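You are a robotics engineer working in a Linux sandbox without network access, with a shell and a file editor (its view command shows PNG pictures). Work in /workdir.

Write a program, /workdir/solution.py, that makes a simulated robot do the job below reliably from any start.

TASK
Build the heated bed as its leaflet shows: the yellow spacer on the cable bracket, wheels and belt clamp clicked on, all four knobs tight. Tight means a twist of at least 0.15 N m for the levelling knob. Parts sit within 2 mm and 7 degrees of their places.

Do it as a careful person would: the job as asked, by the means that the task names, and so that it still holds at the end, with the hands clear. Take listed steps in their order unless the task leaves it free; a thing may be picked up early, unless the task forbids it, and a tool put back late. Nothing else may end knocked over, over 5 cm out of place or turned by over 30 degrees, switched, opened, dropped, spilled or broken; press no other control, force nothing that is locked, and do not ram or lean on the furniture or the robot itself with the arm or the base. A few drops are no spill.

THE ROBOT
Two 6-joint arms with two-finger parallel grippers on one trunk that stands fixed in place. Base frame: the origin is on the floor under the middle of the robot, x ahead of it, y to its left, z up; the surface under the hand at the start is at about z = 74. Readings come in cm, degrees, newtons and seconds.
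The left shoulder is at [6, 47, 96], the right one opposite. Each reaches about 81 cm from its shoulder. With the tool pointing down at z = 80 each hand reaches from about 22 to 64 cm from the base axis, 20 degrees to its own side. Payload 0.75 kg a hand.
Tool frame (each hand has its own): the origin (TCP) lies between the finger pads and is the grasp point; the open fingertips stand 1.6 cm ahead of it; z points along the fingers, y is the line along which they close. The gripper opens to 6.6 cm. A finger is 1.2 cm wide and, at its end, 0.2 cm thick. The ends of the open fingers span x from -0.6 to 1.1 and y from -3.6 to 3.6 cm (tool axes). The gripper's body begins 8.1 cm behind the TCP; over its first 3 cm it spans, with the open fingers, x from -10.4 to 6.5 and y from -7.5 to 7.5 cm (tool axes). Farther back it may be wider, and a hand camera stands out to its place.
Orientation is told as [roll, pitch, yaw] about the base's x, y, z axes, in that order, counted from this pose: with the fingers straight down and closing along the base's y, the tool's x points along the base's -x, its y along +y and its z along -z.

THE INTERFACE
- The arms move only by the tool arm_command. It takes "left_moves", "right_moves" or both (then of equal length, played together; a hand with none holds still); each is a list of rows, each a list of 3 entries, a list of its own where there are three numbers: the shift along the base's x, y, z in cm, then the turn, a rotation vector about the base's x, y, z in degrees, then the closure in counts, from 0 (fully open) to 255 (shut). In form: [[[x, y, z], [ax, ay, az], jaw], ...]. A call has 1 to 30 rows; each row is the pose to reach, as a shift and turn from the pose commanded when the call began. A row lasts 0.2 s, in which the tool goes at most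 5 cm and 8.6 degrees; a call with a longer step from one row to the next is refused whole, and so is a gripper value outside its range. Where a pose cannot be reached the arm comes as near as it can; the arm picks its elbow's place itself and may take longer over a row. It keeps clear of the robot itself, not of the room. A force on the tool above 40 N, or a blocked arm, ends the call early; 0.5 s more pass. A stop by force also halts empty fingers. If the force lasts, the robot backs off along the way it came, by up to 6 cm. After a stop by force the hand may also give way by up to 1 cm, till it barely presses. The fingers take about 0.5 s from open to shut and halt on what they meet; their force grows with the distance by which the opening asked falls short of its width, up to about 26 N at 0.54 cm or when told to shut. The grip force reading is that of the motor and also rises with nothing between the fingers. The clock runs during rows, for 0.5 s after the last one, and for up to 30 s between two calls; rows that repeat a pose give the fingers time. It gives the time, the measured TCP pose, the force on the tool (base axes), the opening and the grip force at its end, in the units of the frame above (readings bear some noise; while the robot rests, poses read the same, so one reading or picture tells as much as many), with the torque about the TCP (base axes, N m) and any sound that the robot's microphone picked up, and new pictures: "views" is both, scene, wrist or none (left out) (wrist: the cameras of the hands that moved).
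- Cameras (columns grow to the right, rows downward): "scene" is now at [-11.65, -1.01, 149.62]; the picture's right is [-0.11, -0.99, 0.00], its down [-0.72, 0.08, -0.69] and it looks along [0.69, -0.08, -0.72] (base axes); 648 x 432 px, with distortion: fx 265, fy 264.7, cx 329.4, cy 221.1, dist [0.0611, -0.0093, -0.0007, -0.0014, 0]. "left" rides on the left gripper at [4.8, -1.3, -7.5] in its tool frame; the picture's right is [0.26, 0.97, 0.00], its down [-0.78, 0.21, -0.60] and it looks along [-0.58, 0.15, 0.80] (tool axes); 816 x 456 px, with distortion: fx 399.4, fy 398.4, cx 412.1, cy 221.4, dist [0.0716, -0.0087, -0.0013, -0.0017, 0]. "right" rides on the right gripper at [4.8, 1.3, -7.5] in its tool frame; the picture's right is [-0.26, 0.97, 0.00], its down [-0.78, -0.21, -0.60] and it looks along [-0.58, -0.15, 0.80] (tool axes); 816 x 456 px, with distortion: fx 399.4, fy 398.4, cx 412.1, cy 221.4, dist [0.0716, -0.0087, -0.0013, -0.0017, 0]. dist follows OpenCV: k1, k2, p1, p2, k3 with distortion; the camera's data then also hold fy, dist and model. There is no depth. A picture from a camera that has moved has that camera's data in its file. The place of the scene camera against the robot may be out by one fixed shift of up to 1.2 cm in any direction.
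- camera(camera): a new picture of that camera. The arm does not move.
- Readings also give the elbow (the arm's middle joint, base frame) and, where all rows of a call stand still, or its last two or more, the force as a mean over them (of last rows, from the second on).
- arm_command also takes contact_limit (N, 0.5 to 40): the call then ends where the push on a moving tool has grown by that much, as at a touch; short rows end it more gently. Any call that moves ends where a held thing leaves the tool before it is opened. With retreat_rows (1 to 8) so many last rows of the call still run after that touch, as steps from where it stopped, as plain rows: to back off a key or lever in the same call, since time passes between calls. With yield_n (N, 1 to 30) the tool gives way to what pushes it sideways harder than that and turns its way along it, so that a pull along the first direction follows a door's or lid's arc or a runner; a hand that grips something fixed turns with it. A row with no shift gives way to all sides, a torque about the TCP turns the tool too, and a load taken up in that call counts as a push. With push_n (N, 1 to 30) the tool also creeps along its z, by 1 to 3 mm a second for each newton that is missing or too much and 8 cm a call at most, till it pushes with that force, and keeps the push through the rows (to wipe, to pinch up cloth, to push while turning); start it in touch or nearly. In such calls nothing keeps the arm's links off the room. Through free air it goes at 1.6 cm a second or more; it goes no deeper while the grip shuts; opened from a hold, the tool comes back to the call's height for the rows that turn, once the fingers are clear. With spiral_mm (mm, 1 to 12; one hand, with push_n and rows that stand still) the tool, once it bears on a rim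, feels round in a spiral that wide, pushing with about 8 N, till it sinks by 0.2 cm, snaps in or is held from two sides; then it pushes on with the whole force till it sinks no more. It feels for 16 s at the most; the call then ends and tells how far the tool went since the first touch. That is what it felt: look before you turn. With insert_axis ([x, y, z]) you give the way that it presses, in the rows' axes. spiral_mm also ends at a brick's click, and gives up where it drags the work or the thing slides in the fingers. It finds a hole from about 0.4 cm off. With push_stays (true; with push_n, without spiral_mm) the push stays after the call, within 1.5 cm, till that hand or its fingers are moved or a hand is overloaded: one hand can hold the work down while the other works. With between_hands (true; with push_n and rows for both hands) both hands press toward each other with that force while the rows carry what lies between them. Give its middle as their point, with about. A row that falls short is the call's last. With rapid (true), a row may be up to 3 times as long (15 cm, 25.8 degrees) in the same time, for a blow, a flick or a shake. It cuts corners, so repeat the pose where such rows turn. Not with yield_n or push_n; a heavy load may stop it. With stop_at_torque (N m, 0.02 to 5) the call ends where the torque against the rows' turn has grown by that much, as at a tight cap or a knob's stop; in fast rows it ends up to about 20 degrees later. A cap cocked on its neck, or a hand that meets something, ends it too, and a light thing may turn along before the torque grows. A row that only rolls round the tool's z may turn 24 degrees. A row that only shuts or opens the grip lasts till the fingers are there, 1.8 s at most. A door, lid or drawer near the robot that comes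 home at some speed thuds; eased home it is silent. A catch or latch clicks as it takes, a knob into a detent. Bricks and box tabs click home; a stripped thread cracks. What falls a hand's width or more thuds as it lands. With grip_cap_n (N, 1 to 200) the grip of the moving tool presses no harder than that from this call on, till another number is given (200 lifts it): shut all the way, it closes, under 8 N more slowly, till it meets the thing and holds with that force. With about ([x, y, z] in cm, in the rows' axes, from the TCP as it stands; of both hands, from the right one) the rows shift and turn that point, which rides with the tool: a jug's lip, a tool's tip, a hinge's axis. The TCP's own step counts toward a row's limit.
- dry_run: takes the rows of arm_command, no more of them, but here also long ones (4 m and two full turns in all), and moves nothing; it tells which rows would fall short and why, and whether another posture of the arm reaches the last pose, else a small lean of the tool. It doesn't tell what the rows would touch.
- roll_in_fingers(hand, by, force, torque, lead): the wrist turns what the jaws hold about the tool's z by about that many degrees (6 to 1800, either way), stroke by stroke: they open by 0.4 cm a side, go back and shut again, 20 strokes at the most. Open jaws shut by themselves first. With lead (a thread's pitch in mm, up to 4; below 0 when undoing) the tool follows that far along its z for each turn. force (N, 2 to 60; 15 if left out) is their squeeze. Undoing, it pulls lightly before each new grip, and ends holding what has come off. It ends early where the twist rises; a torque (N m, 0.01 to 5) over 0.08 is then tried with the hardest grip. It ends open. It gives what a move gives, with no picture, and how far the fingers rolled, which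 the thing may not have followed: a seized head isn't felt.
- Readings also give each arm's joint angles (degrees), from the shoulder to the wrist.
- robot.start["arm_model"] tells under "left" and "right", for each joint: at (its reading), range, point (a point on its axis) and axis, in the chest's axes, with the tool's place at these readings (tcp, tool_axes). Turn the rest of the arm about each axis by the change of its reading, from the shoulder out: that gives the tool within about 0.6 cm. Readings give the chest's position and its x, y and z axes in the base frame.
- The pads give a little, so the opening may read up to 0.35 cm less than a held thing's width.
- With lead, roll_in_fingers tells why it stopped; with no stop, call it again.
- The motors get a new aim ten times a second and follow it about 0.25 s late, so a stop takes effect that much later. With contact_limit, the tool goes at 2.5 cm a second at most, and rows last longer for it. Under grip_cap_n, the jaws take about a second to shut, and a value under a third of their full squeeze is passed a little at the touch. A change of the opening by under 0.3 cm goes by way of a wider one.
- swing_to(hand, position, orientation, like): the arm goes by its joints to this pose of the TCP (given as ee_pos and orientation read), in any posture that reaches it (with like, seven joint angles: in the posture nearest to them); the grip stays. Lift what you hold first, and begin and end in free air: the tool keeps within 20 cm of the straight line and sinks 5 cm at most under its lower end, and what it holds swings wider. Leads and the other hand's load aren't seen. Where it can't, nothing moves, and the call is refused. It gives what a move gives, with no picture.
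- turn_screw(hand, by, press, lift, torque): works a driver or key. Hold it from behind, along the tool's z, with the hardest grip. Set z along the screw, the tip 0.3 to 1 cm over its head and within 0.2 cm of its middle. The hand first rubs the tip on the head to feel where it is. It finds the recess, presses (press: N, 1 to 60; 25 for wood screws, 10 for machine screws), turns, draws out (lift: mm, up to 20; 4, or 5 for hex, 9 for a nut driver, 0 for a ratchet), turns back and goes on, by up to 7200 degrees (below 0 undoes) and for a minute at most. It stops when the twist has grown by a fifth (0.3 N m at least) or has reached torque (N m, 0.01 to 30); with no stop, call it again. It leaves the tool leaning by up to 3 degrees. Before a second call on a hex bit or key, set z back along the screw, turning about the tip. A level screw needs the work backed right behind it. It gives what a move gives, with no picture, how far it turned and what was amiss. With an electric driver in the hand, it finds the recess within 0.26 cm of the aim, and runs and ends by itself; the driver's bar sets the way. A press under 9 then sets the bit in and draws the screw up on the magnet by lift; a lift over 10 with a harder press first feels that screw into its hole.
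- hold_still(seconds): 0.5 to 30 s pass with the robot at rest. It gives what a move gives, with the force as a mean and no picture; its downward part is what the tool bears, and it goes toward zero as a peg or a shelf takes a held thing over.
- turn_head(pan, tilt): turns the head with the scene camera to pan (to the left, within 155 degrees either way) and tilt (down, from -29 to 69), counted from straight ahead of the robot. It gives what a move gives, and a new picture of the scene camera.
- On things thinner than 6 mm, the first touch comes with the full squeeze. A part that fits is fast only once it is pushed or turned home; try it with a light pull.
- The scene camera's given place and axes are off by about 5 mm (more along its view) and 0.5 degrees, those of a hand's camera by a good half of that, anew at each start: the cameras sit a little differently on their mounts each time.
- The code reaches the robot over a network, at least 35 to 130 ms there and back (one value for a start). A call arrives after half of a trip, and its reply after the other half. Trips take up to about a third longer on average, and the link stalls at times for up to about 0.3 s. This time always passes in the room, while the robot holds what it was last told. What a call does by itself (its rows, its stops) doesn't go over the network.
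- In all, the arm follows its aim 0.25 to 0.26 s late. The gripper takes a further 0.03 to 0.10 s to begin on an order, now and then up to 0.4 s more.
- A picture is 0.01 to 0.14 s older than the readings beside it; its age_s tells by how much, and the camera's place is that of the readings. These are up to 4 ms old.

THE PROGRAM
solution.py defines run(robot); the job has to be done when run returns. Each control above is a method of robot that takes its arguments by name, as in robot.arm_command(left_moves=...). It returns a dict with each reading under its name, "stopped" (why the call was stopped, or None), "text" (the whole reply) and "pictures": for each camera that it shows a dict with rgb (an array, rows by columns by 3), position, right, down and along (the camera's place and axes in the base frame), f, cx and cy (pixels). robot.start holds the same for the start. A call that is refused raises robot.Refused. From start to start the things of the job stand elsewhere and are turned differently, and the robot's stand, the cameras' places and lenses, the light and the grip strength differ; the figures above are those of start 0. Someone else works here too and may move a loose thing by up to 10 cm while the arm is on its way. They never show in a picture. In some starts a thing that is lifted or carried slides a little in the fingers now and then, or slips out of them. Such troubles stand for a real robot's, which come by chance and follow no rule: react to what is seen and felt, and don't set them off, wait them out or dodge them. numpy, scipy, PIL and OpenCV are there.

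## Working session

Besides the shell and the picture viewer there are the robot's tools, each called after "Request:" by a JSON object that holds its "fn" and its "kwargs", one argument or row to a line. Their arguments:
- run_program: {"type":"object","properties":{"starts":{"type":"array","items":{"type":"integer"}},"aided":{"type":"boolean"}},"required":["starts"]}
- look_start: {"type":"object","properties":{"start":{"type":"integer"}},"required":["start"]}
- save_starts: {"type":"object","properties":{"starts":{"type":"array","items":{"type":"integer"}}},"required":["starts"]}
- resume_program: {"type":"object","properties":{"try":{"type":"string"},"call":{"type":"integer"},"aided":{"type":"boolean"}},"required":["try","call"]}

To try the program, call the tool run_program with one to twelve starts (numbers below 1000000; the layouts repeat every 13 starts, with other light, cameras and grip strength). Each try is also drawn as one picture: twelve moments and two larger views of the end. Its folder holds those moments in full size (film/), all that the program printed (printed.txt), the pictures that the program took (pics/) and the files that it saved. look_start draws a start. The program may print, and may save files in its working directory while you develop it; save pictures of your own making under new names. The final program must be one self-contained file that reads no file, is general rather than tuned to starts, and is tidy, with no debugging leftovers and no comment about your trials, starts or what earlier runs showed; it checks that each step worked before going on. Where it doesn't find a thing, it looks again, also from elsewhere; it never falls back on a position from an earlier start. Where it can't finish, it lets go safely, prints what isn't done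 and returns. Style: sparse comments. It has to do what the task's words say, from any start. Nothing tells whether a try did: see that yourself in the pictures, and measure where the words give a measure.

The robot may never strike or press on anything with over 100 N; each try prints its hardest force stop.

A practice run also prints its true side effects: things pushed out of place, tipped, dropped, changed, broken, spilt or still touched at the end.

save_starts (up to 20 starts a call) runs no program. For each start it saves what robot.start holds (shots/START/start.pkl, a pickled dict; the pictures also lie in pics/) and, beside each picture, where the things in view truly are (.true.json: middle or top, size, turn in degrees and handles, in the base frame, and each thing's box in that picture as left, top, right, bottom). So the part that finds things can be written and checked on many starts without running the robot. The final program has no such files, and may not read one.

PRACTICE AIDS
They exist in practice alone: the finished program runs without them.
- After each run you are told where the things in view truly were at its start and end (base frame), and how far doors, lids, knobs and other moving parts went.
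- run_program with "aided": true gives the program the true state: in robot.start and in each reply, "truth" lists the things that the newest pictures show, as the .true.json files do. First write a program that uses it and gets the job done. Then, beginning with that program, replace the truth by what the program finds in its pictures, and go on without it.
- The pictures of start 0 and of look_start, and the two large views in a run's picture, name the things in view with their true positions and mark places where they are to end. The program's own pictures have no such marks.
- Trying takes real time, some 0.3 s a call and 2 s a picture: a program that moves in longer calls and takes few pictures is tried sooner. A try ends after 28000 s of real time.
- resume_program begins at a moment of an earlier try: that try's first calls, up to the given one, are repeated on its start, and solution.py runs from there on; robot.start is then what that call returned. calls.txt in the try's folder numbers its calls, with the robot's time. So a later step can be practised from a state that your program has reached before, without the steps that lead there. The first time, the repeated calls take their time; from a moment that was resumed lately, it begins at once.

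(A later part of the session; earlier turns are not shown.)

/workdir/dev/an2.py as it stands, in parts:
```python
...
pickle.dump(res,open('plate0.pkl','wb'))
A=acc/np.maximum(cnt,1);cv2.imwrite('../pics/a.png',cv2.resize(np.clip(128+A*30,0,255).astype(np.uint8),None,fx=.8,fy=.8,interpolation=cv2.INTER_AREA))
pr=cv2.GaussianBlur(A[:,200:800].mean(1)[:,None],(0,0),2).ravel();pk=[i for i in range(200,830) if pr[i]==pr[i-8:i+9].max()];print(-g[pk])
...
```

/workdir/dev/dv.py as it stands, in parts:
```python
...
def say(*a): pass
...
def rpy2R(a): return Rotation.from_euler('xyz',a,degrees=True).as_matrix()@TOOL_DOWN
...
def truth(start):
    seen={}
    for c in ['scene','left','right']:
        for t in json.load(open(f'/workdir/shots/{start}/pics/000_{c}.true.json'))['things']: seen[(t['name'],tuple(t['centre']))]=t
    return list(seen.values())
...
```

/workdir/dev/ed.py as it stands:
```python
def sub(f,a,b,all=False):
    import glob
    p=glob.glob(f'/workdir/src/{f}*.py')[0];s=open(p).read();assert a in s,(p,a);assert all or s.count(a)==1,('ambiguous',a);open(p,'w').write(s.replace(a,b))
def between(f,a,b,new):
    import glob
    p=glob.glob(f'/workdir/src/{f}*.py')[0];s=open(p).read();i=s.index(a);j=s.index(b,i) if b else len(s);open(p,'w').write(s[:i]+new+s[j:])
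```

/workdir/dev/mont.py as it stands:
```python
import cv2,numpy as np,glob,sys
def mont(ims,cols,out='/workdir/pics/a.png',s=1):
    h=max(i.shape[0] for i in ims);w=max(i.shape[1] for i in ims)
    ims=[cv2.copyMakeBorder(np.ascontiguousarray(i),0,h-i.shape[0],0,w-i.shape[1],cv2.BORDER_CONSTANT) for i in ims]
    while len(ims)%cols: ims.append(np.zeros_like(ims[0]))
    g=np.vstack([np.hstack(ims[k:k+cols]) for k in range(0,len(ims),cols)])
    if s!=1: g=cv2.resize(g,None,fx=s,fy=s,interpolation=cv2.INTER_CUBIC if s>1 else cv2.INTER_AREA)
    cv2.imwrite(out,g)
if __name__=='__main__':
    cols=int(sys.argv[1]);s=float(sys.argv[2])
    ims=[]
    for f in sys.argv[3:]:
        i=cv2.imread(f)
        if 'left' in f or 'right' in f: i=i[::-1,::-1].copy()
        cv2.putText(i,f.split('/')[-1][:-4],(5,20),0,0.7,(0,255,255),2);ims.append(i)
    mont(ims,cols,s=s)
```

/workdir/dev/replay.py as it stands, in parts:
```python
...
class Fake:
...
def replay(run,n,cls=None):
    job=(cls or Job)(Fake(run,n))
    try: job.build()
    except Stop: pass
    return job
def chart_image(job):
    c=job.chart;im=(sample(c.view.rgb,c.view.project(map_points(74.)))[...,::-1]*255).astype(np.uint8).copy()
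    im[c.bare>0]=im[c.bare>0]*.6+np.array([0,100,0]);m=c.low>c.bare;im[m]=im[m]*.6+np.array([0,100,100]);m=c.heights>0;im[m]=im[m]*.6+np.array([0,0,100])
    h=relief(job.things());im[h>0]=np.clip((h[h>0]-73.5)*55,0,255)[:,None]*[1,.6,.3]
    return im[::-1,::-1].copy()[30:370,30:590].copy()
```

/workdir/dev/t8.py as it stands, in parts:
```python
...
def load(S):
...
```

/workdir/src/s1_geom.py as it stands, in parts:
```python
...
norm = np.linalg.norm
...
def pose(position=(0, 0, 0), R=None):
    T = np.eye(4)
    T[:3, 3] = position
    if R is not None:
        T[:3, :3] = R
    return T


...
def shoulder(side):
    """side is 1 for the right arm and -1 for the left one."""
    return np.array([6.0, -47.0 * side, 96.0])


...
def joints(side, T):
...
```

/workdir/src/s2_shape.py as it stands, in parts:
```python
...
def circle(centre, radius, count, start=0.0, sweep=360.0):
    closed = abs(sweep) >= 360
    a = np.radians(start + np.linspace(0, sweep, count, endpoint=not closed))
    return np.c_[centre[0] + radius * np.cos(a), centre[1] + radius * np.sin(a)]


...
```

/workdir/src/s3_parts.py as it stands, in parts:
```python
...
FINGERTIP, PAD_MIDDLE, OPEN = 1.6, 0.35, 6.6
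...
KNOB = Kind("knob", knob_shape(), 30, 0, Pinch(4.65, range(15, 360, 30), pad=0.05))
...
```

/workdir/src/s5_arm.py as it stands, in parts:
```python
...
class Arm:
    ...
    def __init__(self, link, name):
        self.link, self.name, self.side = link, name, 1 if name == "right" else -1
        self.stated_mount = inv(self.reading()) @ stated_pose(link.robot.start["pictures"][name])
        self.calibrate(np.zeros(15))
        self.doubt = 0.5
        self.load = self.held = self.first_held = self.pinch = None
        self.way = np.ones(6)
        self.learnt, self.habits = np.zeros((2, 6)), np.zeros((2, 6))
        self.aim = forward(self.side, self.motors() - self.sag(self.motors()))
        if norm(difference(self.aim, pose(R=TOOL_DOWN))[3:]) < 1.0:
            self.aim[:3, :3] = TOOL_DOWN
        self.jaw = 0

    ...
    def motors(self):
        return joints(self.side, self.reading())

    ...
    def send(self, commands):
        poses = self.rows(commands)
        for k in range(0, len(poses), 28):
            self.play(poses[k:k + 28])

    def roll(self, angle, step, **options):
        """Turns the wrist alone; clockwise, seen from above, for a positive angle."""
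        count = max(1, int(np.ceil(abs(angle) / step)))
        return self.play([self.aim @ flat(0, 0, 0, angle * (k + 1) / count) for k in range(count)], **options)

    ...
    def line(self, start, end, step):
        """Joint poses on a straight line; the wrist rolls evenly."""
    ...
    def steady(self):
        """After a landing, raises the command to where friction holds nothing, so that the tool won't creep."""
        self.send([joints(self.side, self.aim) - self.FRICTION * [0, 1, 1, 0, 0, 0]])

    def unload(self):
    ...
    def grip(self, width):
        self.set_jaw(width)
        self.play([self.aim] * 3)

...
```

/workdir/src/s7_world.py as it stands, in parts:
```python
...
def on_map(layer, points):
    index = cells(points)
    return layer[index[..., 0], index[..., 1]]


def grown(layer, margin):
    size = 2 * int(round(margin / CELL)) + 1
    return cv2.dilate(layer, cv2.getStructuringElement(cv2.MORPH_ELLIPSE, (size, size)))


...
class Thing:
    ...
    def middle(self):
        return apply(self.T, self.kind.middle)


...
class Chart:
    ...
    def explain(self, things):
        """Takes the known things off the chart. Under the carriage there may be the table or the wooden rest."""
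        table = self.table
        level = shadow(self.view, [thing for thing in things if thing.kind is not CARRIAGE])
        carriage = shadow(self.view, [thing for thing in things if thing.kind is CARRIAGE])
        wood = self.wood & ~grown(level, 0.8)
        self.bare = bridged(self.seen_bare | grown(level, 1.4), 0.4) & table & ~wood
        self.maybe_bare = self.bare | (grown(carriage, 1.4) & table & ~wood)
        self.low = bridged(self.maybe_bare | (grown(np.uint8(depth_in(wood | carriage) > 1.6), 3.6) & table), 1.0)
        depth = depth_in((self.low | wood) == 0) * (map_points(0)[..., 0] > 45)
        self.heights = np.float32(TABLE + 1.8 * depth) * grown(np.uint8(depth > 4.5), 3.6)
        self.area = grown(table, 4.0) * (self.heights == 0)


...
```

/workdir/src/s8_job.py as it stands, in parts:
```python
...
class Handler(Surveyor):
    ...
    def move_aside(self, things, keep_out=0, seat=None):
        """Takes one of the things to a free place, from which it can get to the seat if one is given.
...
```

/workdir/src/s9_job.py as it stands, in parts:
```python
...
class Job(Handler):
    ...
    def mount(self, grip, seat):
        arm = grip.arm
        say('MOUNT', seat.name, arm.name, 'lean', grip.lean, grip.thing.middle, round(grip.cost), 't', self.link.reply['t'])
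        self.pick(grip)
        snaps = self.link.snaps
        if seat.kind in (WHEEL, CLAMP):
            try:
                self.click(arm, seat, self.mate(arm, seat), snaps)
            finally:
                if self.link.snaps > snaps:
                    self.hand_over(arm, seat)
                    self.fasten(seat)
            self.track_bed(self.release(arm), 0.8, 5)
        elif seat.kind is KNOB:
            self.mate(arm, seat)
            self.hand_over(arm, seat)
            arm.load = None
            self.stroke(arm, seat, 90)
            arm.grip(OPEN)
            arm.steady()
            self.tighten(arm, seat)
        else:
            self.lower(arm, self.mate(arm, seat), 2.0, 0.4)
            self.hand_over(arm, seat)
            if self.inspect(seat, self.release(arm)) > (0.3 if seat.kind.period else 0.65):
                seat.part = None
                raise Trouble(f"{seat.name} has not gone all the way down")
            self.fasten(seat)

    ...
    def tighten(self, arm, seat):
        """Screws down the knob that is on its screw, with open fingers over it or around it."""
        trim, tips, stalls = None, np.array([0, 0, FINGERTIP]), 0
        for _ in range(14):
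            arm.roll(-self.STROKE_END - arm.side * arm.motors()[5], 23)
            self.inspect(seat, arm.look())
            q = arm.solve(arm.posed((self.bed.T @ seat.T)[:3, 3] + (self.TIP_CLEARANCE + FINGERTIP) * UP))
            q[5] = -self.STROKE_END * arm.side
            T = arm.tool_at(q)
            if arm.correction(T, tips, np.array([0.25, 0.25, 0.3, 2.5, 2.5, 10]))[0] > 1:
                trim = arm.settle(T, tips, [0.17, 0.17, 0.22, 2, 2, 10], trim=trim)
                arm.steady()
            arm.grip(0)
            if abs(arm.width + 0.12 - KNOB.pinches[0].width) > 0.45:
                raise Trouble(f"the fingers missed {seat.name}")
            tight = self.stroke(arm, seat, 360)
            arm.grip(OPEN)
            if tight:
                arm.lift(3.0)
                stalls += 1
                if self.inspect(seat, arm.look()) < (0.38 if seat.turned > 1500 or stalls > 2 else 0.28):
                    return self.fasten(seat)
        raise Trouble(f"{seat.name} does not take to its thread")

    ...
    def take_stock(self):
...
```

```bash
cd /workdir/dev; cat > u1.py <<'EOF'
from replay import *
job=replay('028_start54',113)
print(on_map(job.chart.area,np.array([71,-23.2])),on_map(job.chart.heights,np.array([71,-23.2])),on_map(job.chart.table,np.array([71,-23.2])))
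im=chart_image(job);a=job.chart.area[::-1,::-1][30:370,30:590]
cv2.drawContours(im,cv2.findContours(np.ascontiguousarray(a).astype(np.uint8),cv2.RETR_LIST,cv2.CHAIN_APPROX_NONE)[0],-1,(255,255,0),1)
cv2.imwrite('../pics/a.png',cv2.resize(im,None,fx=1.7,fy=1.7))
print([ (t['name'],t['centre'],t.get('size'),t.get('yaw')) for t in truth(2) if 'leaf' in t['name'] or 'card' in t['name'] or 'sheet' in t['name']])
print(sorted({t['name'] for t in truth(2)}))
for y in range(-30,16,3): print(y,[int(max(0,on_map(job.chart.heights,np.array([x,y]))-74)) for x in range(56,84,2)])
EOF
python3 u1.py
```

```text
0 82.49265 1
[]
['bed carriage', 'belt clamp', 'cable bracket', 'heated bed plate', 'levelling knob', 'rail wheel', 'short bed spacer', 'tall bed spacer']
-30 [0, 0, 0, 0, 0, 0, 0, 0, 0, 0, 0, 0, 0, 0]
-27 [0, 0, 0, 0, 0, 0, 0, 0, 1, 0, 0, 0, 0, 0]
-24 [0, 0, 0, 0, 0, 0, 2, 6, 7, 6, 2, 0, 0, 0]
-21 [0, 0, 0, 0, 0, 0, 2, 5, 6, 4, 0, 0, 0, 0]
-18 [0, 0, 0, 0, 0, 0, 2, 5, 6, 2, 0, 0, 1, 2]
-15 [0, 0, 0, 0, 0, 0, 1, 5, 8, 6, 6, 6, 7, 7]
-12 [0, 0, 0, 0, 0, 0, 3, 6, 9, 12, 11, 12, 12, 13]
-9 [0, 0, 0, 0, 0, 3, 6, 9, 12, 14, 16, 17, 18, 18]
-6 [0, 0, 0, 0, 0, 0, 3, 5, 9, 12, 16, 19, 23, 23]
-3 [0, 0, 0, 0, 0, 0, 0, 4, 8, 11, 15, 19, 22, 26]
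0 [0, 0, 0, 0, 0, 0, 0, 4, 8, 11, 15, 19, 22, 26]
3 [0, 0, 0, 0, 0, 0, 0, 4, 8, 11, 15, 19, 22, 26]
6 [0, 0, 0, 0, 0, 0, 3, 5, 8, 12, 16, 19, 23, 26]
9 [0, 0, 0, 0, 0, 0, 4, 8, 11, 14, 16, 19, 23, 27]
12 [0, 0, 0, 0, 0, 0, 3, 5, 8, 11, 15, 18, 22, 25]
15 [0, 0, 0, 0, 0, 0, 0, 3, 7, 10, 14, 18, 21, 25]
```

View /workdir/pics/a.png

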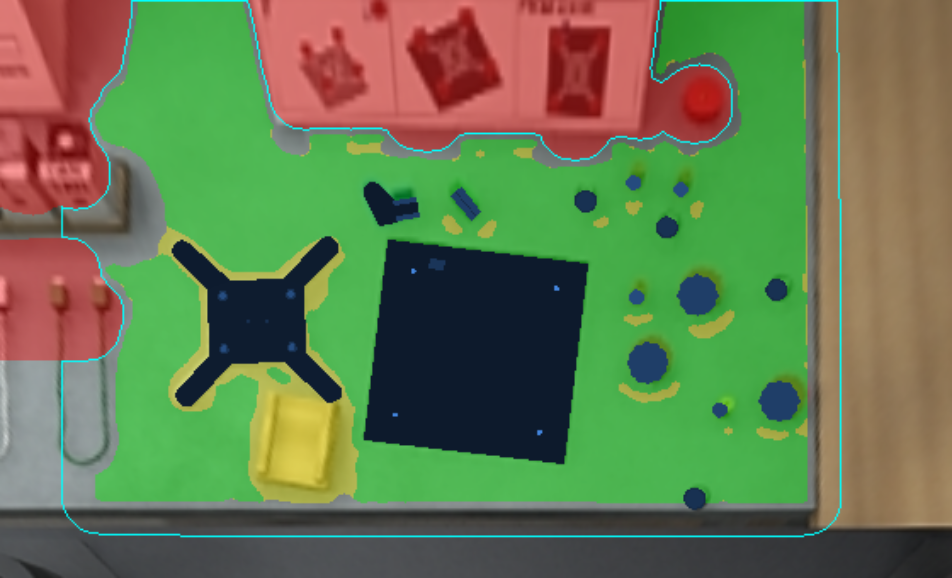

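```bash
cd /workdir; for s in 58 60; do echo == $s; awk '/MOUNT knob 3/{p=1} /AGAIN knob 1/{p=0} p' runs/028_start$s/out.txt | grep -E "MOUNT|twist|turned|  bed|gripped" | sed -E 's/  */ /g; s/tips \[([^]]*)\]/\1/' | cut -c1-110 | tail -64; done; echo; awk '/MOUNT knob 2/{p=1} /MOUNT knob 1/{p=0} p' runs/028_start55/out.txt | grep -E "MOUNT|twist|turned|  bed|gripped" | sed -E 's/  */ /g; s/tips \[([^]]*)\]/\1/' | cut -c1-110 | tail -32
```

```text
== 58
[761] bed [ 0.16 -0.24 -0.09 -0.66 -0.43 -0.21] 0.64 60
[767] turned 386 False Tz 0.03 -0.11 0.36 0.88 4.48
[770] bed [-0. 0.01 -0.05 -0.66 -0.52 -0.48] 0.71 60
[772] turned 683 False Tz 0.07 -0.17 0.29 0.81 4.48
[775] bed [-0.1 -0.01 -0.07 -0.75 -0.46 -0.08] 0.66 67
[780] turned 981 False Tz 0.07 -0.36 0.39 0.71 4.48
[783] bed [-0.21 0.08 -0.06 -0.6 -0.47 -0.64] 0.69 61
[787] turned 1279 False Tz 0.06 -0.35 0.4 0.69 4.48
[790] bed [-0.2 0.11 -0.04 -0.53 -0.53 -0.77] 0.67 63
[794] turned 1576 False Tz 0.06 -0.24 0.42 0.74 4.48
[797] bed [-0.12 0.09 -0.06 -0.67 -0.52 -0.38] 0.67 62
[801] turned 1676 False Tz 0.12 -0.01 -0.08 0.88 4.48
[802] turned 1775 False Tz 0.12 -0.25 0.05 0.82 4.48
[803] turned 1874 False Tz 0.11 -0.27 0.23 0.59 4.48
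[806] bed [-0.19 0.06 -0.06 -0.6 -0.5 -0.28] 0.68 62
[812] twist [0. 0.07 0.03 0.01] idle 0.08 not yet
[813] turned 1911 False Tz 0.16 -0. 0.02 0.7  4.48
[814] turned 1947 False Tz 0.11 -0.07 -0.1 0.82 4.48
[815] turned 1982 False Tz 0.17 -0.17 -0.03 0.86 4.48
[816] turned 2018 False Tz 0.14 -0.28 0.07 0.86 4.48
[817] turned 2054 False Tz 0.15 -0.3 0.11 0.76 4.48
[818] turned 2089 False Tz 0.16 -0.28 0.17 0.74 4.48
[819] turned 2125 False Tz 0.16 -0.25 0.23 0.75 4.48
[820] turned 2161 False Tz 0.17 -0.2 0.33 0.71 4.48
[823] bed [-0.02 -0.06 -0.01 -0.55 -0.48 -0.75] 0.68 60
[840] twist [0. 0.1 0.18 0.13 0.19 0.14 0.17 0.17 0.18 0.23 0.21 0.25 0.3 0.32] idle 0.12
[844] bed [-0.16 -0.13 -0.09 -0.49 -0.47 0.12] 0.7 111
[859] gripped 4.46 0.15 0.22 0.24
[871] MOUNT knob 4 left lean 0 [30.88 6.77 75. ] 2 t 1719.6
[876] gripped 4.48  0.04 -0.22 0.12
[883] bed [-0.1 0.55 -0.03 0.03 -0.35 0.15] 0.73 1428
[886] MOUNT knob 4 left lean 0 [30.85 5.93 75. ] 7 t 1748.8
[891] gripped 4.48 -0.03 -0.05 -0.06
[895] bed [ 0.05 0. 0.02 0.01 -0.23 -0.07] 0.66 869
[899] bed [-0.01 -0.02 0.02 -0.06 -0.22 -0.12] 0.64 707
[901] turned 89 False Tz 0.07  0.03 -0. 0.88 4.48
[905] bed [ 0.03 -0.03 -0.02 0.4 -0.6 -0.19] 0.56 74
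[909] turned 388 False Tz 0.1 0.07 0.1 0.76 4.56
[912] bed [ 0.02 0.12 -0.05 0.47 -0.71 -0.05] 0.56 70
[917] turned 687 False Tz 0.12 0.24 0.16 0.72 4.52
[920] bed [ 0.17 0.06 -0.01 0.4 -0.65 -0.63] 0.55 68
[924] turned 985 False Tz 0.1 0.18 0.02 0.71 4.48
[927] bed [ 0.08 0. -0.03 0.46 -0.7 -0.51] 0.57 69
[931] turned 1284 False Tz 0.07 0.14 0.03 0.64 4.48
[934] bed [ 0.04 0.01 -0.03 0.5 -0.7 -0.46] 0.58 69
[938] turned 1582 False Tz 0.15 0.13 0.04 0.63 4.48
[941] bed [ 0.08 0.01 -0.01 0.43 -0.77 -0.36] 0.59 69
[945] turned 1681 False Tz 0.11 -0.01 0.21 0.85 4.48
[946] turned 1781 False Tz 0.03 0.17 0.09 0.84 4.48
[947] turned 1882 False Tz 0.04 0.29 0.16 0.67 4.48
[950] bed [ 0.25 0.07 -0.02 0.45 -0.7 -1.02] 0.56 69
[957] twist [ 0. 0.02 -0.02 0.01] idle 0.1 not yet
[958] turned 1918 False Tz 0.08 -0.07 0.11 0.7  4.46
[959] turned 1954 False Tz 0.1 -0.07 0.17 0.68 4.46
[960] turned 1989 False Tz 0.1 0.02 0.22 0.77 4.46
[961] turned 2025 False Tz 0.07 0.15 0.18 0.82 4.46
[962] turned 2060 False Tz 0.18 0.16 0.17 0.74 4.46
[963] turned 2096 False Tz 0.1 0.22 0.16 0.69 4.48
[964] turned 2132 False Tz 0.09 0.27 0.13 0.66 4.48
[965] turned 2169 False Tz 0.1 0.27 0.11 0.66 4.46
[966] turned 2175 False Tz 0.13 0.27 0.11 0.66 4.46
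[969] bed [ 0.13 0.01 0. 0.28 -0.6 -0.71] 0.55 69
[985] twist [0. 0.1 0.15 0.17 0.18 0.11 0.18 0.18 0.22 0.27 0.26 0.25 0.32 0.27] idle 0.1
[989] bed [-0.2 -0.02 -0.06 0.17 -0.31 -2.31] 0.67 98
== 60
[735] turned 89 False Tz 0.13  0. -0.01 0.86 4.45
[739] bed [-0.02 0.02 -0.05 -0.27 -0.1 0.29] 0.71 68
[743] turned 388 False Tz 0.04 -0.05 0.2 0.62 4.47
[746] bed [ 0.01 -0.02 -0.02 -0.21 -0.08 -0.13] 0.73 69
[750] turned 686 False Tz 0.04 -0.06 0.1 0.68 4.49
[753] bed [-0.04 -0.01 -0.03 -0.22 -0.08 -0.07] 0.74 71
[758] turned 984 False Tz 0.08 -0.13 0.09 0.72 4.49
[761] bed [-0.11 0.02 -0.04 -0.25 -0.06 -0.29] 0.73 70
[766] turned 1282 False Tz 0.04 -0.26 0.33 0.77 4.49
[769] bed [-0.13 0.04 -0.04 -0.22 -0.09 -0.82] 0.73 68
[773] turned 1581 False Tz 0.04 -0.13 0.27 0.83 4.49
[776] bed [-0.08 0.05 -0.04 -0.29 -0.09 -0.4 ] 0.74 68
[780] turned 1680 False Tz 0.16 -0.02 -0.09 0.96 4.49
[783] twist [0. 0.04 0.03 0.03] idle 0.04 not yet
[784] turned 1779 False Tz 0.13 -0.23 0.12 0.92 4.49
[785] turned 1873 False Tz 0.06 -0.25 0.26 0.8  4.47
[788] bed [-0.13 0.12 -0.06 -0.25 -0.1 -0.94] 0.71 69
[794] twist [0. 0.06 0.04 0.06] idle 0.06 not yet
[795] turned 1909 False Tz 0.09 -0.06 -0.01 0.81 4.47
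[796] turned 1945 False Tz 0.05 -0.01 -0.03 0.88 4.47
[797] turned 1981 False Tz 0.09 -0.04 -0.06 0.93 4.47
[798] turned 2017 False Tz 0.09 -0.1 0.05 0.94 4.47
[799] turned 2053 False Tz 0.02 -0.28 0.07 0.92 4.47
[800] turned 2088 False Tz 0.14 -0.32 0.17 0.8  4.47
[801] turned 2124 False Tz 0.12 -0.33 0.22 0.8  4.47
[802] turned 2160 False Tz 0.2 -0.31 0.26 0.82 4.47
[810] twist [0. 0.17 0.12 0.11 0.26 0.23 0.2 0.18 0.2 ] idle 0.08 not yet
[813] bed [-0.21 0.1 -0.02 -0.22 -0.09 -0.83] 0.73 67
[827] twist [0. 0.25 0.23 0.15 0.24 0.18 0.09 0.2 0.25 0.24 0.3 0.31] idle 0.08
[831] bed [ 0.02 0.02 -0.04 -0.12 -0.11 -0.32] 0.79 75
[848] gripped 4.45  0.02 -0.09 0.15
[863] MOUNT knob 4 left lean 0 [29.96 5.48 75. ] 2 t 1665.9
[869] gripped 4.45 -0.01 -0.11 -0.04
[873] bed [-0.06 0. 0.06 -0.1 0.29 -0.3 ] 0.67 876
[877] bed [-0.01 -0.02 0.08 -0.18 0.23 0.08] 0.64 714
[879] turned 87 False Tz 0.14 -0.06 -0.1 0.93 4.45
[883] bed [-0.13 -0.07 -0.07 -0.29 0.5 -0.01] 0.58 64
[889] turned 385 False Tz 0.1 0.13 0.12 0.67 4.49
[892] bed [ 0.03 0.07 -0.09 -0.36 0.56 -0.75] 0.56 62
[897] turned 682 False Tz 0.07 0.28 0.08 0.81 4.47
[900] bed [ 0.2 0.06 -0.09 -0.36 0.51 -0.64] 0.55 62
[904] turned 979 False Tz 0.09 0.44 0.04 0.77 4.45
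[907] bed [ 0.17 0.03 -0.07 -0.28 0.54 -0.91] 0.53 64
[911] turned 1276 False Tz 0.08 0.43 0.16 0.74 4.45
[914] bed [ 0.22 0.11 -0.08 -0.34 0.51 -0.9 ] 0.53 59
[918] turned 1573 False Tz 0.11 0.49 0.04 0.78 4.45
[921] bed [ 0.21 0.04 -0.08 -0.29 0.55 -0.76] 0.51 58
[925] turned 1672 False Tz 0.08  0.12 -0.01 1.04 4.47
[926] turned 1769 False Tz 0.12 0.37 0.12 0.95 4.47
[927] turned 1870 False Tz 0.05 0.41 0.18 0.77 4.47
[930] bed [ 0.24 0.11 -0.1 -0.31 0.59 -0.85] 0.53 58
[937] twist [ 0. -0.06 -0.04 0.01] idle 0.1 not yet
[938] turned 1906 False Tz 0.08 -0.04 -0.05 0.77 4.45
[939] turned 1943 False Tz 0.1 -0.02 0. 0.9  4.45
[940] turned 1978 False Tz 0.07 0.12 0.1 0.97 4.45
[941] turned 2013 False Tz 0.16 0.14 0.16 0.92 4.45
[942] turned 2048 False Tz 0.11 0.22 0.25 0.81 4.45
[943] turned 2083 False Tz 0.06 0.35 0.24 0.79 4.45
[944] turned 2119 False Tz 0.09 0.38 0.2 0.77 4.45
[945] turned 2156 False Tz 0.05 0.38 0.18 0.75 4.45
[946] turned 2162 False Tz 0.07 0.37 0.18 0.76 4.45
[949] bed [ 0.13 0.1 -0.08 -0.29 0.61 -0.91] 0.53 59
[966] twist [0. 0.04 0.08 0.02 0.05 0.09 0.13 0.19 0.15 0.15 0.22 0.25 0.21 0.32 0.27] idle 0.09
[970] bed [-0.03 0.12 -0.03 -0.26 0.26 -0.42] 0.6 98

[462] MOUNT knob 2 right lean 0 [ 36.98 -25.96 74.7 ] 3 t 925.1
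[467] gripped 4.44 0.02 0.11 0.13
[470] bed [ 0.01 0.02 0.03 -0.17 0.29 0.12] 0.72 219
[474] bed [-0. -0.01 0.04 0.18 -0.01 -0.23] 0.76 134
[478] turned 89 False Tz 0.12  0.14 -0.11 1.14 4.44
[482] bed [ 0.04 -0. 0.01 0.01 -0.1 -0.13] 0.67 571
[484] turned 389 False Tz 0.08 0.13 0.24 1.17 4.48
[487] bed [ 0.06 0.07 0.03 -0.01 -0.04 0.43] 0.65 592
[491] turned 689 False Tz 0.08 -0.04 0. 0.81 4.48
[494] bed [ 0.01 -0.04 0.01 0.03 -0.01 -0.55] 0.66 600
[499] turned 988 False Tz 0.11 -0.03 -0.09 0.62 4.48
[502] bed [-0.02 -0.08 -0. 0.01 -0.05 -0.1 ] 0.67 543
[504] turned 1287 False Tz 0.08 -0.07 0.03 0.64 4.48
[507] bed [-0.08 -0.11 -0.01 -0.02 -0.02 -0.47] 0.66 574
[511] turned 1586 False Tz 0.07 -0.08 -0.03 0.64 4.48
[514] bed [-0.05 -0.08 0.01 0.05 -0.09 -0.38] 0.66 549
[516] turned 1685 False Tz 0.09 0.08 0.05 0.68 4.48
[517] turned 1785 False Tz 0.07 0.09 0.24 0.66 4.48
[518] turned 1886 False Tz 0.08 0.02 0.13 0.66 4.48
[521] bed [ 0.02 -0.02 0. 0.02 0.01 -0.04] 0.65 569
[527] twist [ 0. 0.02 -0.01 0. ] idle 0.08 not yet
[528] turned 1922 False Tz 0.11 0.06 0.05 0.74 4.48
[529] turned 1958 False Tz 0.12 0.03 0.01 0.73 4.48
[530] turned 1994 False Tz 0.12 0.02 0.02 0.75 4.48
[531] turned 2030 False Tz 0.06 -0.03 0.06 0.73 4.48
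[532] turned 2066 False Tz 0.07 -0.02 0.16 0.71 4.48
[533] turned 2102 False Tz 0.09 -0.02 0.19 0.69 4.48
[534] turned 2138 False Tz 0.13 0.02 0.22 0.69 4.48
[535] turned 2174 False Tz 0.31 -0.03 0.12 0.69 4.48
[542] twist [0. 0.26 0.25 0.26 0.29 0.23 0.36 0.29] idle 0.09
[546] bed [ 0.57 0.67 -0.01 0.18 0.29 -5.29] 0.68 370
[563] gripped 4.44  0.04 0.12 -0.05
```

```bash
cd /workdir/dev; cat > u2.py <<'EOF'
from dv import *
rows={}
for run in sorted(glob.glob('/workdir/runs/028_start*')):
    L=pickle.load(open(run+'/log.pkl','rb'));last={};S=[]
    for e in L:
        last={**last,**e['r']};d=dict(name=e['name'],kw=e['kw'])
        if e['name']=='arm_command':
            h='left' if 'left_moves' in e['kw'] else 'right';d['h']=h;m=e['kw'][h+'_moves'];d['n']=len(m);d['jaw']=m[-1][2];d['sh']=norm(m[-1][0]);d['turn']=m[-1][1][2]
            side=1 if h=='right' else -1;d['T']=pose(last[h+'_ee_pos'],rpy2R(last[h+'_orientation']));d['q']=joints(side,d['T']);d['side']=side
        S.append(d)
    for i,d in enumerate(S):
        # steady (1 row, jaw 0, shifted) followed by grip(255)
        if d.get('n')==1 and d['jaw']==0 and d['sh']>.1 and i+1<len(S) and S[i+1].get('jaw')==255 and S[i+1]['n']==3:
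            j=i+1
            while j<len(S) and S[j]['name']=='arm_command': j+=1
            if j<len(S) and S[j-1]['jaw']==0 and S[j-1]['sh']<.01 and abs(S[j-1]['q'][5]-d['q'][5])<15:
                r=norm(d['T'][:2,3]-shoulder(d['side'])[:2])
                rows.setdefault((run[-2:],d['h'][0],int(r/4)*4),[]).append((S[j-1]['q']-d['q'])[:5])
for k,v in sorted(rows.items(),key=lambda kv:(kv[0][1],kv[0][2])):
    if len(v)>2: print(k,len(v),np.mean(v,0).round(2),np.std(v,0).round(2))
EOF
python3 u2.py
```

```text
('56', 'l', 40) 4 [-0.14 -0.04 -0.01  0.03  0.09] [0.09 0.05 0.14 0.08 0.08]
('58', 'l', 40) 6 [-0.01  0.01 -0.39  0.09 -0.08] [0.06 0.07 0.18 0.12 0.22]
('60', 'l', 40) 7 [-0.14  0.45 -0.5   0.03 -0.02] [0.07 0.08 0.2  0.08 0.15]
('55', 'l', 44) 6 [-0.05 -0.03 -0.11  0.05 -0.19] [0.08 0.04 0.09 0.16 0.18]
('57', 'l', 52) 4 [ 0.06 -0.   -0.13  0.04  0.08] [0.04 0.06 0.14 0.08 0.21]
('55', 'l', 56) 3 [-0.07  0.28 -0.01  0.11 -0.09] [0.03 0.07 0.29 0.04 0.18]
('58', 'l', 56) 7 [ 0.    0.73 -0.11  0.08 -0.19] [0.04 0.1  0.27 0.05 0.42]
('60', 'l', 56) 7 [ 0.03  0.85 -0.39  0.22  0.05] [0.06 0.13 0.34 0.11 0.13]
('59', 'r', 40) 4 [-0.08 -0.01 -0.12  0.11 -0.07] [0.06 0.03 0.06 0.14 0.19]
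('61', 'r', 40) 4 [-0.03  0.02 -0.1   0.1  -0.03] [0.07 0.02 0.04 0.12 0.05]
('53', 'r', 44) 5 [-0.03  0.01 -0.2   0.01  0.17] [0.05 0.04 0.1  0.14 0.28]
('54', 'r', 44) 3 [-0.05 -0.06  0.09  0.05 -0.1 ] [0.05 0.09 0.11 0.02 0.29]
('55', 'r', 44) 3 [-0.08 -0.02  0.04  0.06 -0.11] [0.03 0.01 0.06 0.09 0.2 ]
('52', 'r', 48) 4 [ 0.06 -0.15  0.12  0.09 -0.12] [0.05 0.06 0.23 0.11 0.22]
('58', 'r', 48) 6 [ 0.18  0.27 -0.31 -0.   -0.1 ] [0.1  0.07 0.18 0.22 0.25]
('60', 'r', 48) 7 [ 0.05  0.13 -0.4  -0.01  0.06] [0.08 0.09 0.19 0.2  0.22]
('54', 'r', 52) 6 [-0.03 -0.08 -0.08  0.1   0.  ] [0.08 0.1  0.4  0.13 0.38]
('61', 'r', 52) 4 [ 0.02 -0.02 -0.09 -0.03  0.11] [0.01 0.04 0.13 0.07 0.11]
('50', 'r', 56) 4 [-0.03 -0.16  0.03  0.21  0.18] [0.02 0.03 0.15 0.08 0.39]
('55', 'r', 56) 3 [-0.04 -0.24  0.38  0.06 -0.29] [0.05 0.16 0.36 0.11 0.38]
('56', 'r', 56) 3 [-0.03 -0.25  0.08 -0.03 -0.3 ] [0.02 0.13 0.45 0.05 0.26]
('57', 'r', 56) 10 [-0.06 -0.24  0.04  0.04 -0.02] [0.04 0.22 0.49 0.09 0.42]
('58', 'r', 56) 6 [ 0.02  0.72 -0.3  -0.01 -0.06] [0.07 0.15 0.34 0.06 0.3 ]
('60', 'r', 56) 3 [ 0.04  0.4  -0.31 -0.14 -0.06] [0.06 0.18 0.12 0.06 0.13]
('61', 'r', 56) 3 [ 0.06  0.09  0.4  -0.07 -0.38] [0.02 0.24 0.39 0.03 0.34]
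```

```bash
cd /workdir/dev; python3 - <<'EOF'
from ed import *
sub('s7','''        self.area = grown(table, 4.0) * (self.heights == 0)
''','''        self.area = grown(table, 4.0) & ~grown(np.uint8(depth > 7.0), 5.0)
''')
sub('s5','''        self.send([joints(self.side, self.aim) - self.FRICTION * [0, 1, 1, 0, 0, 0]])
''','''        self.send([joints(self.side, self.aim) - self.creep * [0, 1, 1, 0, 0, 0]])
''')
sub('s5','''        self.way = np.ones(6)
''','''        self.way, self.creep = np.ones(6), self.FRICTION.copy()
''')
sub('s9','''        trim, tips, stalls = None, np.array([0, 0, FINGERTIP]), 0
        for _ in range(14):
            arm.roll(-self.STROKE_END - arm.side * arm.motors()[5], 23)
''','''        trim, landed, tips, stalls = None, None, np.array([0, 0, FINGERTIP]), 0
        for _ in range(14):
            arm.roll(-self.STROKE_END - arm.side * arm.motors()[5], 23)
            if landed is not None:
                arm.creep += 0.7 * np.clip(arm.motors() - landed, -0.8, 0.8)
                say('  creep', arm.motors() - landed, arm.creep[1:3])
                landed = None
''')
sub('s9','''                arm.steady()
            arm.grip(0)
''','''                landed = arm.motors()
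                arm.steady()
            arm.grip(0)
''')
sub('s9','''                stalls += 1
''','''                landed, stalls = None, stalls + 1
''')
EOF
cat > u1.py <<'EOF'
from replay import *
import dv
dv.say=lambda *a: print(*a) if str(a[0]).startswith(('SURVEY','ASIDE')) else None
job=Job(Fake('028_start54',113))
try: job.take_stock()
except (Stop,AssertionError) as e: print('stop',e)
print(job.link.robot.k)
im=chart_image(job);a=job.chart.area[::-1,::-1][30:370,30:590]
cv2.drawContours(im,cv2.findContours(np.ascontiguousarray(a).astype(np.uint8),cv2.RETR_LIST,cv2.CHAIN_APPROX_NONE)[0],-1,(255,255,0),1)
cv2.imwrite('../pics/a.png',cv2.resize(im,None,fx=1.4,fy=1.4))
k=[t for t in job.loose if t.kind is KNOB and t.middle[0]>68]
job.cleared=lambda a,t:True;job.pick=lambda g:None;job.put=lambda a,p:None
print(job.move_aside(k,seat=job.steps[-1][3]))
EOF
python3 u1.py
```

```text
SURVEY car[46.1 28.6] bra[60.2 12.9] yel[ 35.7 -25.8] ora[ 62.4 -15.7] ora[ 61.6 -21.2] ora[ 48.9 -16. ] whe[ 57.1 -19.5] whe[ 25.3 -22.9] whe[ 60.2 -10. ] whe[ 49.8 -32.5] bel[59.9  4. ] kno[ 41.  -17.2] kno[ 49.  -23.2] kno[ 70.9 -23.4] kno[ 36.8 -32.7] missing []
58
ASIDE knob right lean 35 skew 0 w 4.65 [ 70.921 -23.379  74.7  ] -> [44.8  9.4 74.3] 52 t 130.9
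True
```

View /workdir/pics/a.png

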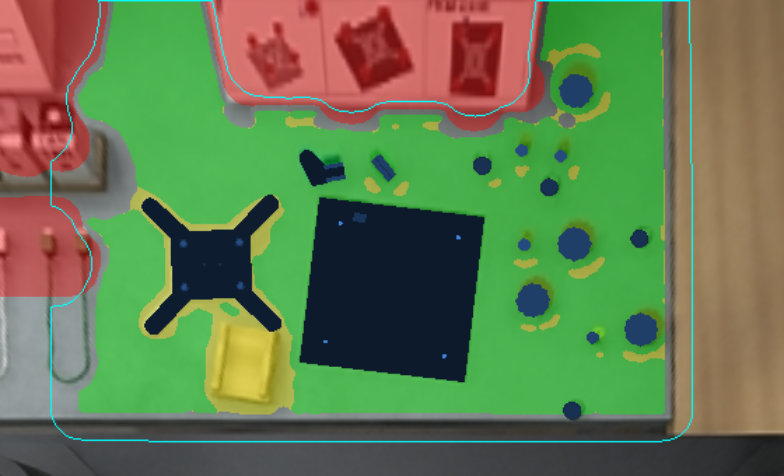

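Request:
{"fn": "save_starts", "kwargs": {
  "starts": [1000,1001,1002,1003,1004,1005,1006,1007,1008,1009,1010,1011,1012,1013,1014,1015,1016,1017,1018,1019]
}}

```text
shots/1000: start.pkl, pics/000_scene.true.json, pics/000_right.true.json, pics/000_left.true.json
shots/1001: start.pkl, pics/000_scene.true.json, pics/000_right.true.json, pics/000_left.true.json
shots/1002: start.pkl, pics/000_scene.true.json, pics/000_right.true.json, pics/000_left.true.json
shots/1003: start.pkl, pics/000_scene.true.json, pics/000_right.true.json, pics/000_left.true.json
shots/1004: start.pkl, pics/000_scene.true.json, pics/000_right.true.json, pics/000_left.true.json
shots/1005: start.pkl, pics/000_scene.true.json, pics/000_right.true.json, pics/000_left.true.json
shots/1006: start.pkl, pics/000_scene.true.json, pics/000_right.true.json, pics/000_left.true.json
shots/1007: start.pkl, pics/000_scene.true.json, pics/000_right.true.json, pics/000_left.true.json
shots/1008: start.pkl, pics/000_scene.true.json, pics/000_right.true.json, pics/000_left.true.json
shots/1009: start.pkl, pics/000_scene.true.json, pics/000_right.true.json, pics/000_left.true.json
shots/1010: start.pkl, pics/000_scene.true.json, pics/000_right.true.json, pics/000_left.true.json
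shots/1011: start.pkl, pics/000_scene.true.json, pics/000_right.true.json, pics/000_left.true.json
shots/1012: start.pkl, pics/000_scene.true.json, pics/000_right.true.json, pics/000_left.true.json
shots/1013: start.pkl, pics/000_scene.true.json, pics/000_right.true.json, pics/000_left.true.json
shots/1014: start.pkl, pics/000_scene.true.json, pics/000_right.true.json, pics/000_left.true.json
shots/1015: start.pkl, pics/000_scene.true.json, pics/000_right.true.json, pics/000_left.true.json
shots/1016: start.pkl, pics/000_scene.true.json, pics/000_right.true.json, pics/000_left.true.json
shots/1017: start.pkl, pics/000_scene.true.json, pics/000_right.true.json, pics/000_left.true.json
shots/1018: start.pkl, pics/000_scene.true.json, pics/000_right.true.json, pics/000_left.true.json
shots/1019: start.pkl, pics/000_scene.true.json, pics/000_right.true.json, pics/000_left.true.json
```

```bash
cd /workdir; ls shots | wc -l; cat dev/h2.py; cat dev/mk.sh; python3 -c "
import json;d=json.load(open('shots/1000/pics/000_scene.true.json'));print(d.keys());print([(t['name'],t['centre']) for t in d['things']])"
```

```text
33
NAMES=dict(bracket=BRACKET,short=SHORT_SPACER,tall=TALL_SPACER,carriage=CARRIAGE,wheel=WHEEL,clamp=CLAMP,knob=KNOB)
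def from_truth(job,truth,shift):
    for t in truth:
        for n,k in NAMES.items():
            if n in t['name'] and 'rest' not in t['name']:
                T=flat(*(np.array(t['centre'][:2])+shift),74,t['yaw'])@pose(-k.middle*[1,1,0])
                if k is CARRIAGE: T[2,3]=t['centre'][2]-1.05
                job.loose.append(Thing(k,T))
class Pk(pickle.Pickler):
    def persistent_id(s,o):
        if isinstance(o,Link): return 'link'
        if isinstance(o,Kind): return 'k%d'%KINDS.index(o)
        if isinstance(o,type) and globals().get(o.__name__) is o and o.__module__==Kind.__module__: return 'c'+o.__name__
def checkpoint(job,tag=''):
    import copyreg
    n=BASE+len(LOG);Pk(open(f'ck{n}.pkl','wb')).dump(flatten(job));say('CHECK',n,tag,'t',job.link.reply['t'])
def flatten(o,memo=None):
    memo={} if memo is None else memo
    if isinstance(o,(Link,Kind)): return o
    if type(o).__module__==Kind.__module__ and hasattr(o,'__dict__'):
        if id(o) not in memo:
            memo[id(o)]=d={'__cls__':type(o).__name__};d.update({k:flatten(v,memo) for k,v in o.__dict__.items()})
        return memo[id(o)]
    if isinstance(o,(list,tuple)): return type(o)(flatten(v,memo) for v in o)
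    if isinstance(o,dict): return {k:flatten(v,memo) for k,v in o.items()}
    return o
def inflate(o,memo):
    if isinstance(o,dict) and '__cls__' in o:
        if id(o) not in memo:
            c=globals()[o['__cls__']];memo[id(o)]=x=c.__new__(c);x.__dict__.update({k:inflate(v,memo) for k,v in o.items() if k!='__cls__'})
        return memo[id(o)]
    if isinstance(o,(list,tuple)): return type(o)(inflate(v,memo) for v in o)
    if isinstance(o,dict): return {k:inflate(v,memo) for k,v in o.items()}
    return o
BASE=0
def resume(robot,run,n):
    global BASE
    import glob
    BASE=n;link=Link(robot);u=pickle.Unpickler(open(glob.glob(f'/workdir/runs/{run}*')[0]+f'/ck{n}.pkl','rb'))
    u.persistent_load=lambda p:link if p=='link' else KINDS[int(p[1:])]
    return inflate(u.load(),{})
export OMP_NUM_THREADS=1 OPENBLAS_NUM_THREADS=1
(python3 mock.py 1 2 3 4 5 6 > /tmp/m1.txt 2>&1 &  python3 mock.py 7 8 9 10 11 12 > /tmp/m2.txt 2>&1; wait); cat /tmp/m1.txt /tmp/m2.txt | cut -c1-1100
dict_keys(['time_s', 'things'])
[('heated bed plate', [44.0, 1.0, 75.8]), ('cable bracket', [64.2, 5.3, 74.7]), ('short bed spacer', [65.9, -28.7, 74.7]), ('tall bed spacer', [57.5, -28.2, 74.9]), ('tall bed spacer', [29.8, -29.0, 74.9]), ('tall bed spacer', [36.8, -28.4, 74.9]), ('bed carriage', [39.5, 28.9, 76.6]), ('rail wheel', [64.2, 15.4, 74.5]), ('rail wheel', [63.2, -12.3, 74.5]), ('rail wheel', [65.8, -19.7, 74.5]), ('rail wheel', [49.0, -16.9, 74.5]), ('belt clamp', [53.0, -31.0, 74.7]), ('levelling knob', [26.9, -11.7, 74.7]), ('levelling knob', [27.2, 0.7, 74.7]), ('levelling knob', [44.3, -24.9, 74.7]), ('levelling knob', [42.9, -32.8, 74.7])]
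```

```bash
cd /workdir/dev; python3 - <<'EOF'
from dv import *
for S in (2,1003,1016): print(S,[t['centre'][:2] for t in truth(S) if 'knob' in t['name']])
import collections
for S in range(1001,1014):
    a={(t['name'],tuple(t['centre'])) for t in truth(S)};b={(t['name'],tuple(t['centre'])) for t in truth(S%13)}
    print(S,S%13,len(a),len(b),sorted(a-b)[:3],sorted(b-a)[:3])
EOF
cd ..; for r in 026_start28 027_start41 025_start15; do grep -m1 SURVEY runs/$r/out.txt | grep -o "kno.*"; done
```

```text
2 [[36.6, -32.6], [41.0, -17.1], [49.0, -22.9], [71.0, -23.2]]
1003 [[36.6, -32.6], [41.0, -17.1], [48.9, -23.0], [71.0, -23.2]]
1016 [[36.6, -32.6], [41.0, -17.1], [48.9, -23.0], [71.0, -23.2]]
1001 0 16 16 [] []
1002 1 16 16 [] []
1003 2 16 16 [('belt clamp', (59.6, 4.4, 74.7)), ('levelling knob', (48.9, -23.0, 74.7))] [('belt clamp', (59.6, 4.5, 74.7)), ('levelling knob', (49.0, -22.9, 74.7))]
1004 3 16 16 [] []
1005 4 16 16 [('cable bracket', (57.8, 26.0, 74.7)), ('levelling knob', (44.4, -30.2, 74.7)), ('levelling knob', (60.0, -12.7, 74.7))] [('cable bracket', (57.8, 25.9, 74.7)), ('levelling knob', (44.3, -30.2, 74.7)), ('levelling knob', (59.9, -12.7, 74.7))]
1006 5 16 16 [('cable bracket', (62.1, 22.4, 74.7)), ('levelling knob', (29.5, -33.0, 74.7)), ('levelling knob', (35.0, -21.9, 74.7))] [('cable bracket', (62.0, 22.4, 74.7)), ('levelling knob', (29.6, -33.0, 74.7)), ('levelling knob', (35.0, -21.8, 74.7))]
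1007 6 16 16 [] []
1008 7 16 16 [] []
1009 8 16 16 [('belt clamp', (64.2, -28.0, 74.7)), ('cable bracket', (64.5, 30.6, 74.7)), ('tall bed spacer', (55.3, -24.0, 74.9))] [('belt clamp', (64.3, -28.0, 74.7)), ('cable bracket', (64.5, 30.7, 74.7)), ('tall bed spacer', (55.3, -23.9, 74.9))]
1010 9 16 16 [] []
1011 10 16 16 [] []
1012 11 16 16 [] []
1013 12 16 16 [('levelling knob', (44.3, -24.9, 74.7)), ('rail wheel', (64.2, 15.4, 74.5)), ('tall bed spacer', (29.8, -29.0, 74.9))] [('levelling knob', (44.4, -24.9, 74.7)), ('rail wheel', (64.2, 15.5, 74.5)), ('tall bed spacer', (29.9, -29.0, 74.9))]
kno[ 41.2 -17.3] kno[ 49.1 -23.2] kno[ 36.6 -32.9] missing ['knob']
kno[ 70.9 -23.4] kno[ 40.9 -17.2] kno[ 49.1 -23.2] kno[ 36.9 -32.7] missing []
kno[ 41.2 -17.3] kno[ 36.7 -32.8] kno[ 49.  -23.3] missing ['knob']
```

```bash
cd /workdir/dev; cat > u3.py <<'EOF'
from dv import *
SH={0:(-5,0),1:(-5,0),2:(0,0),3:(0,0),4:(0,0),5:(0,-5),6:(0,0),7:(0,-10),8:(0,0),9:(-5,-5),10:None,11:(0,-5),12:(0,0)}
im=np.full((620,900,3),255,np.uint8);P=lambda x,y:(int(450-y*10),int(620-(x-16)*10))
C=dict(bracket=(255,0,0),short=(0,200,255),tall=(0,120,255),carriage=(150,150,150),wheel=(0,0,0),clamp=(0,180,0),knob=(0,0,255),plate=(200,0,200))
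for S in range(13):
    T=truth(S);sh=SH[S]
    if sh is None: print([(t['name'],t['centre'],t['yaw']) for t in T if 'plate' in t['name']]);sh=(0,0)
    for t in T:
        for n,c in C.items():
            if n in t['name']:
                x,y=np.array(t['centre'][:2])-sh;cv2.circle(im,P(x,y),5,c,-1);cv2.putText(im,str(S),P(x+.3,y-.6),0,.35,c)
for x in range(20,80,10): cv2.line(im,P(x,45),P(x,-45),(220,220,220));cv2.putText(im,str(x),P(x,45),0,.4,(0,0,0))
for y in range(-40,50,10): cv2.line(im,P(16,y),P(78,y),(220,220,220));cv2.putText(im,str(y),P(17,y),0,.4,(0,0,0))
cv2.imwrite('../pics/a.png',im)
EOF
python3 u3.py
```

```text
[('heated bed plate', [40.4, -4.1, 75.8], 86.0)]
```

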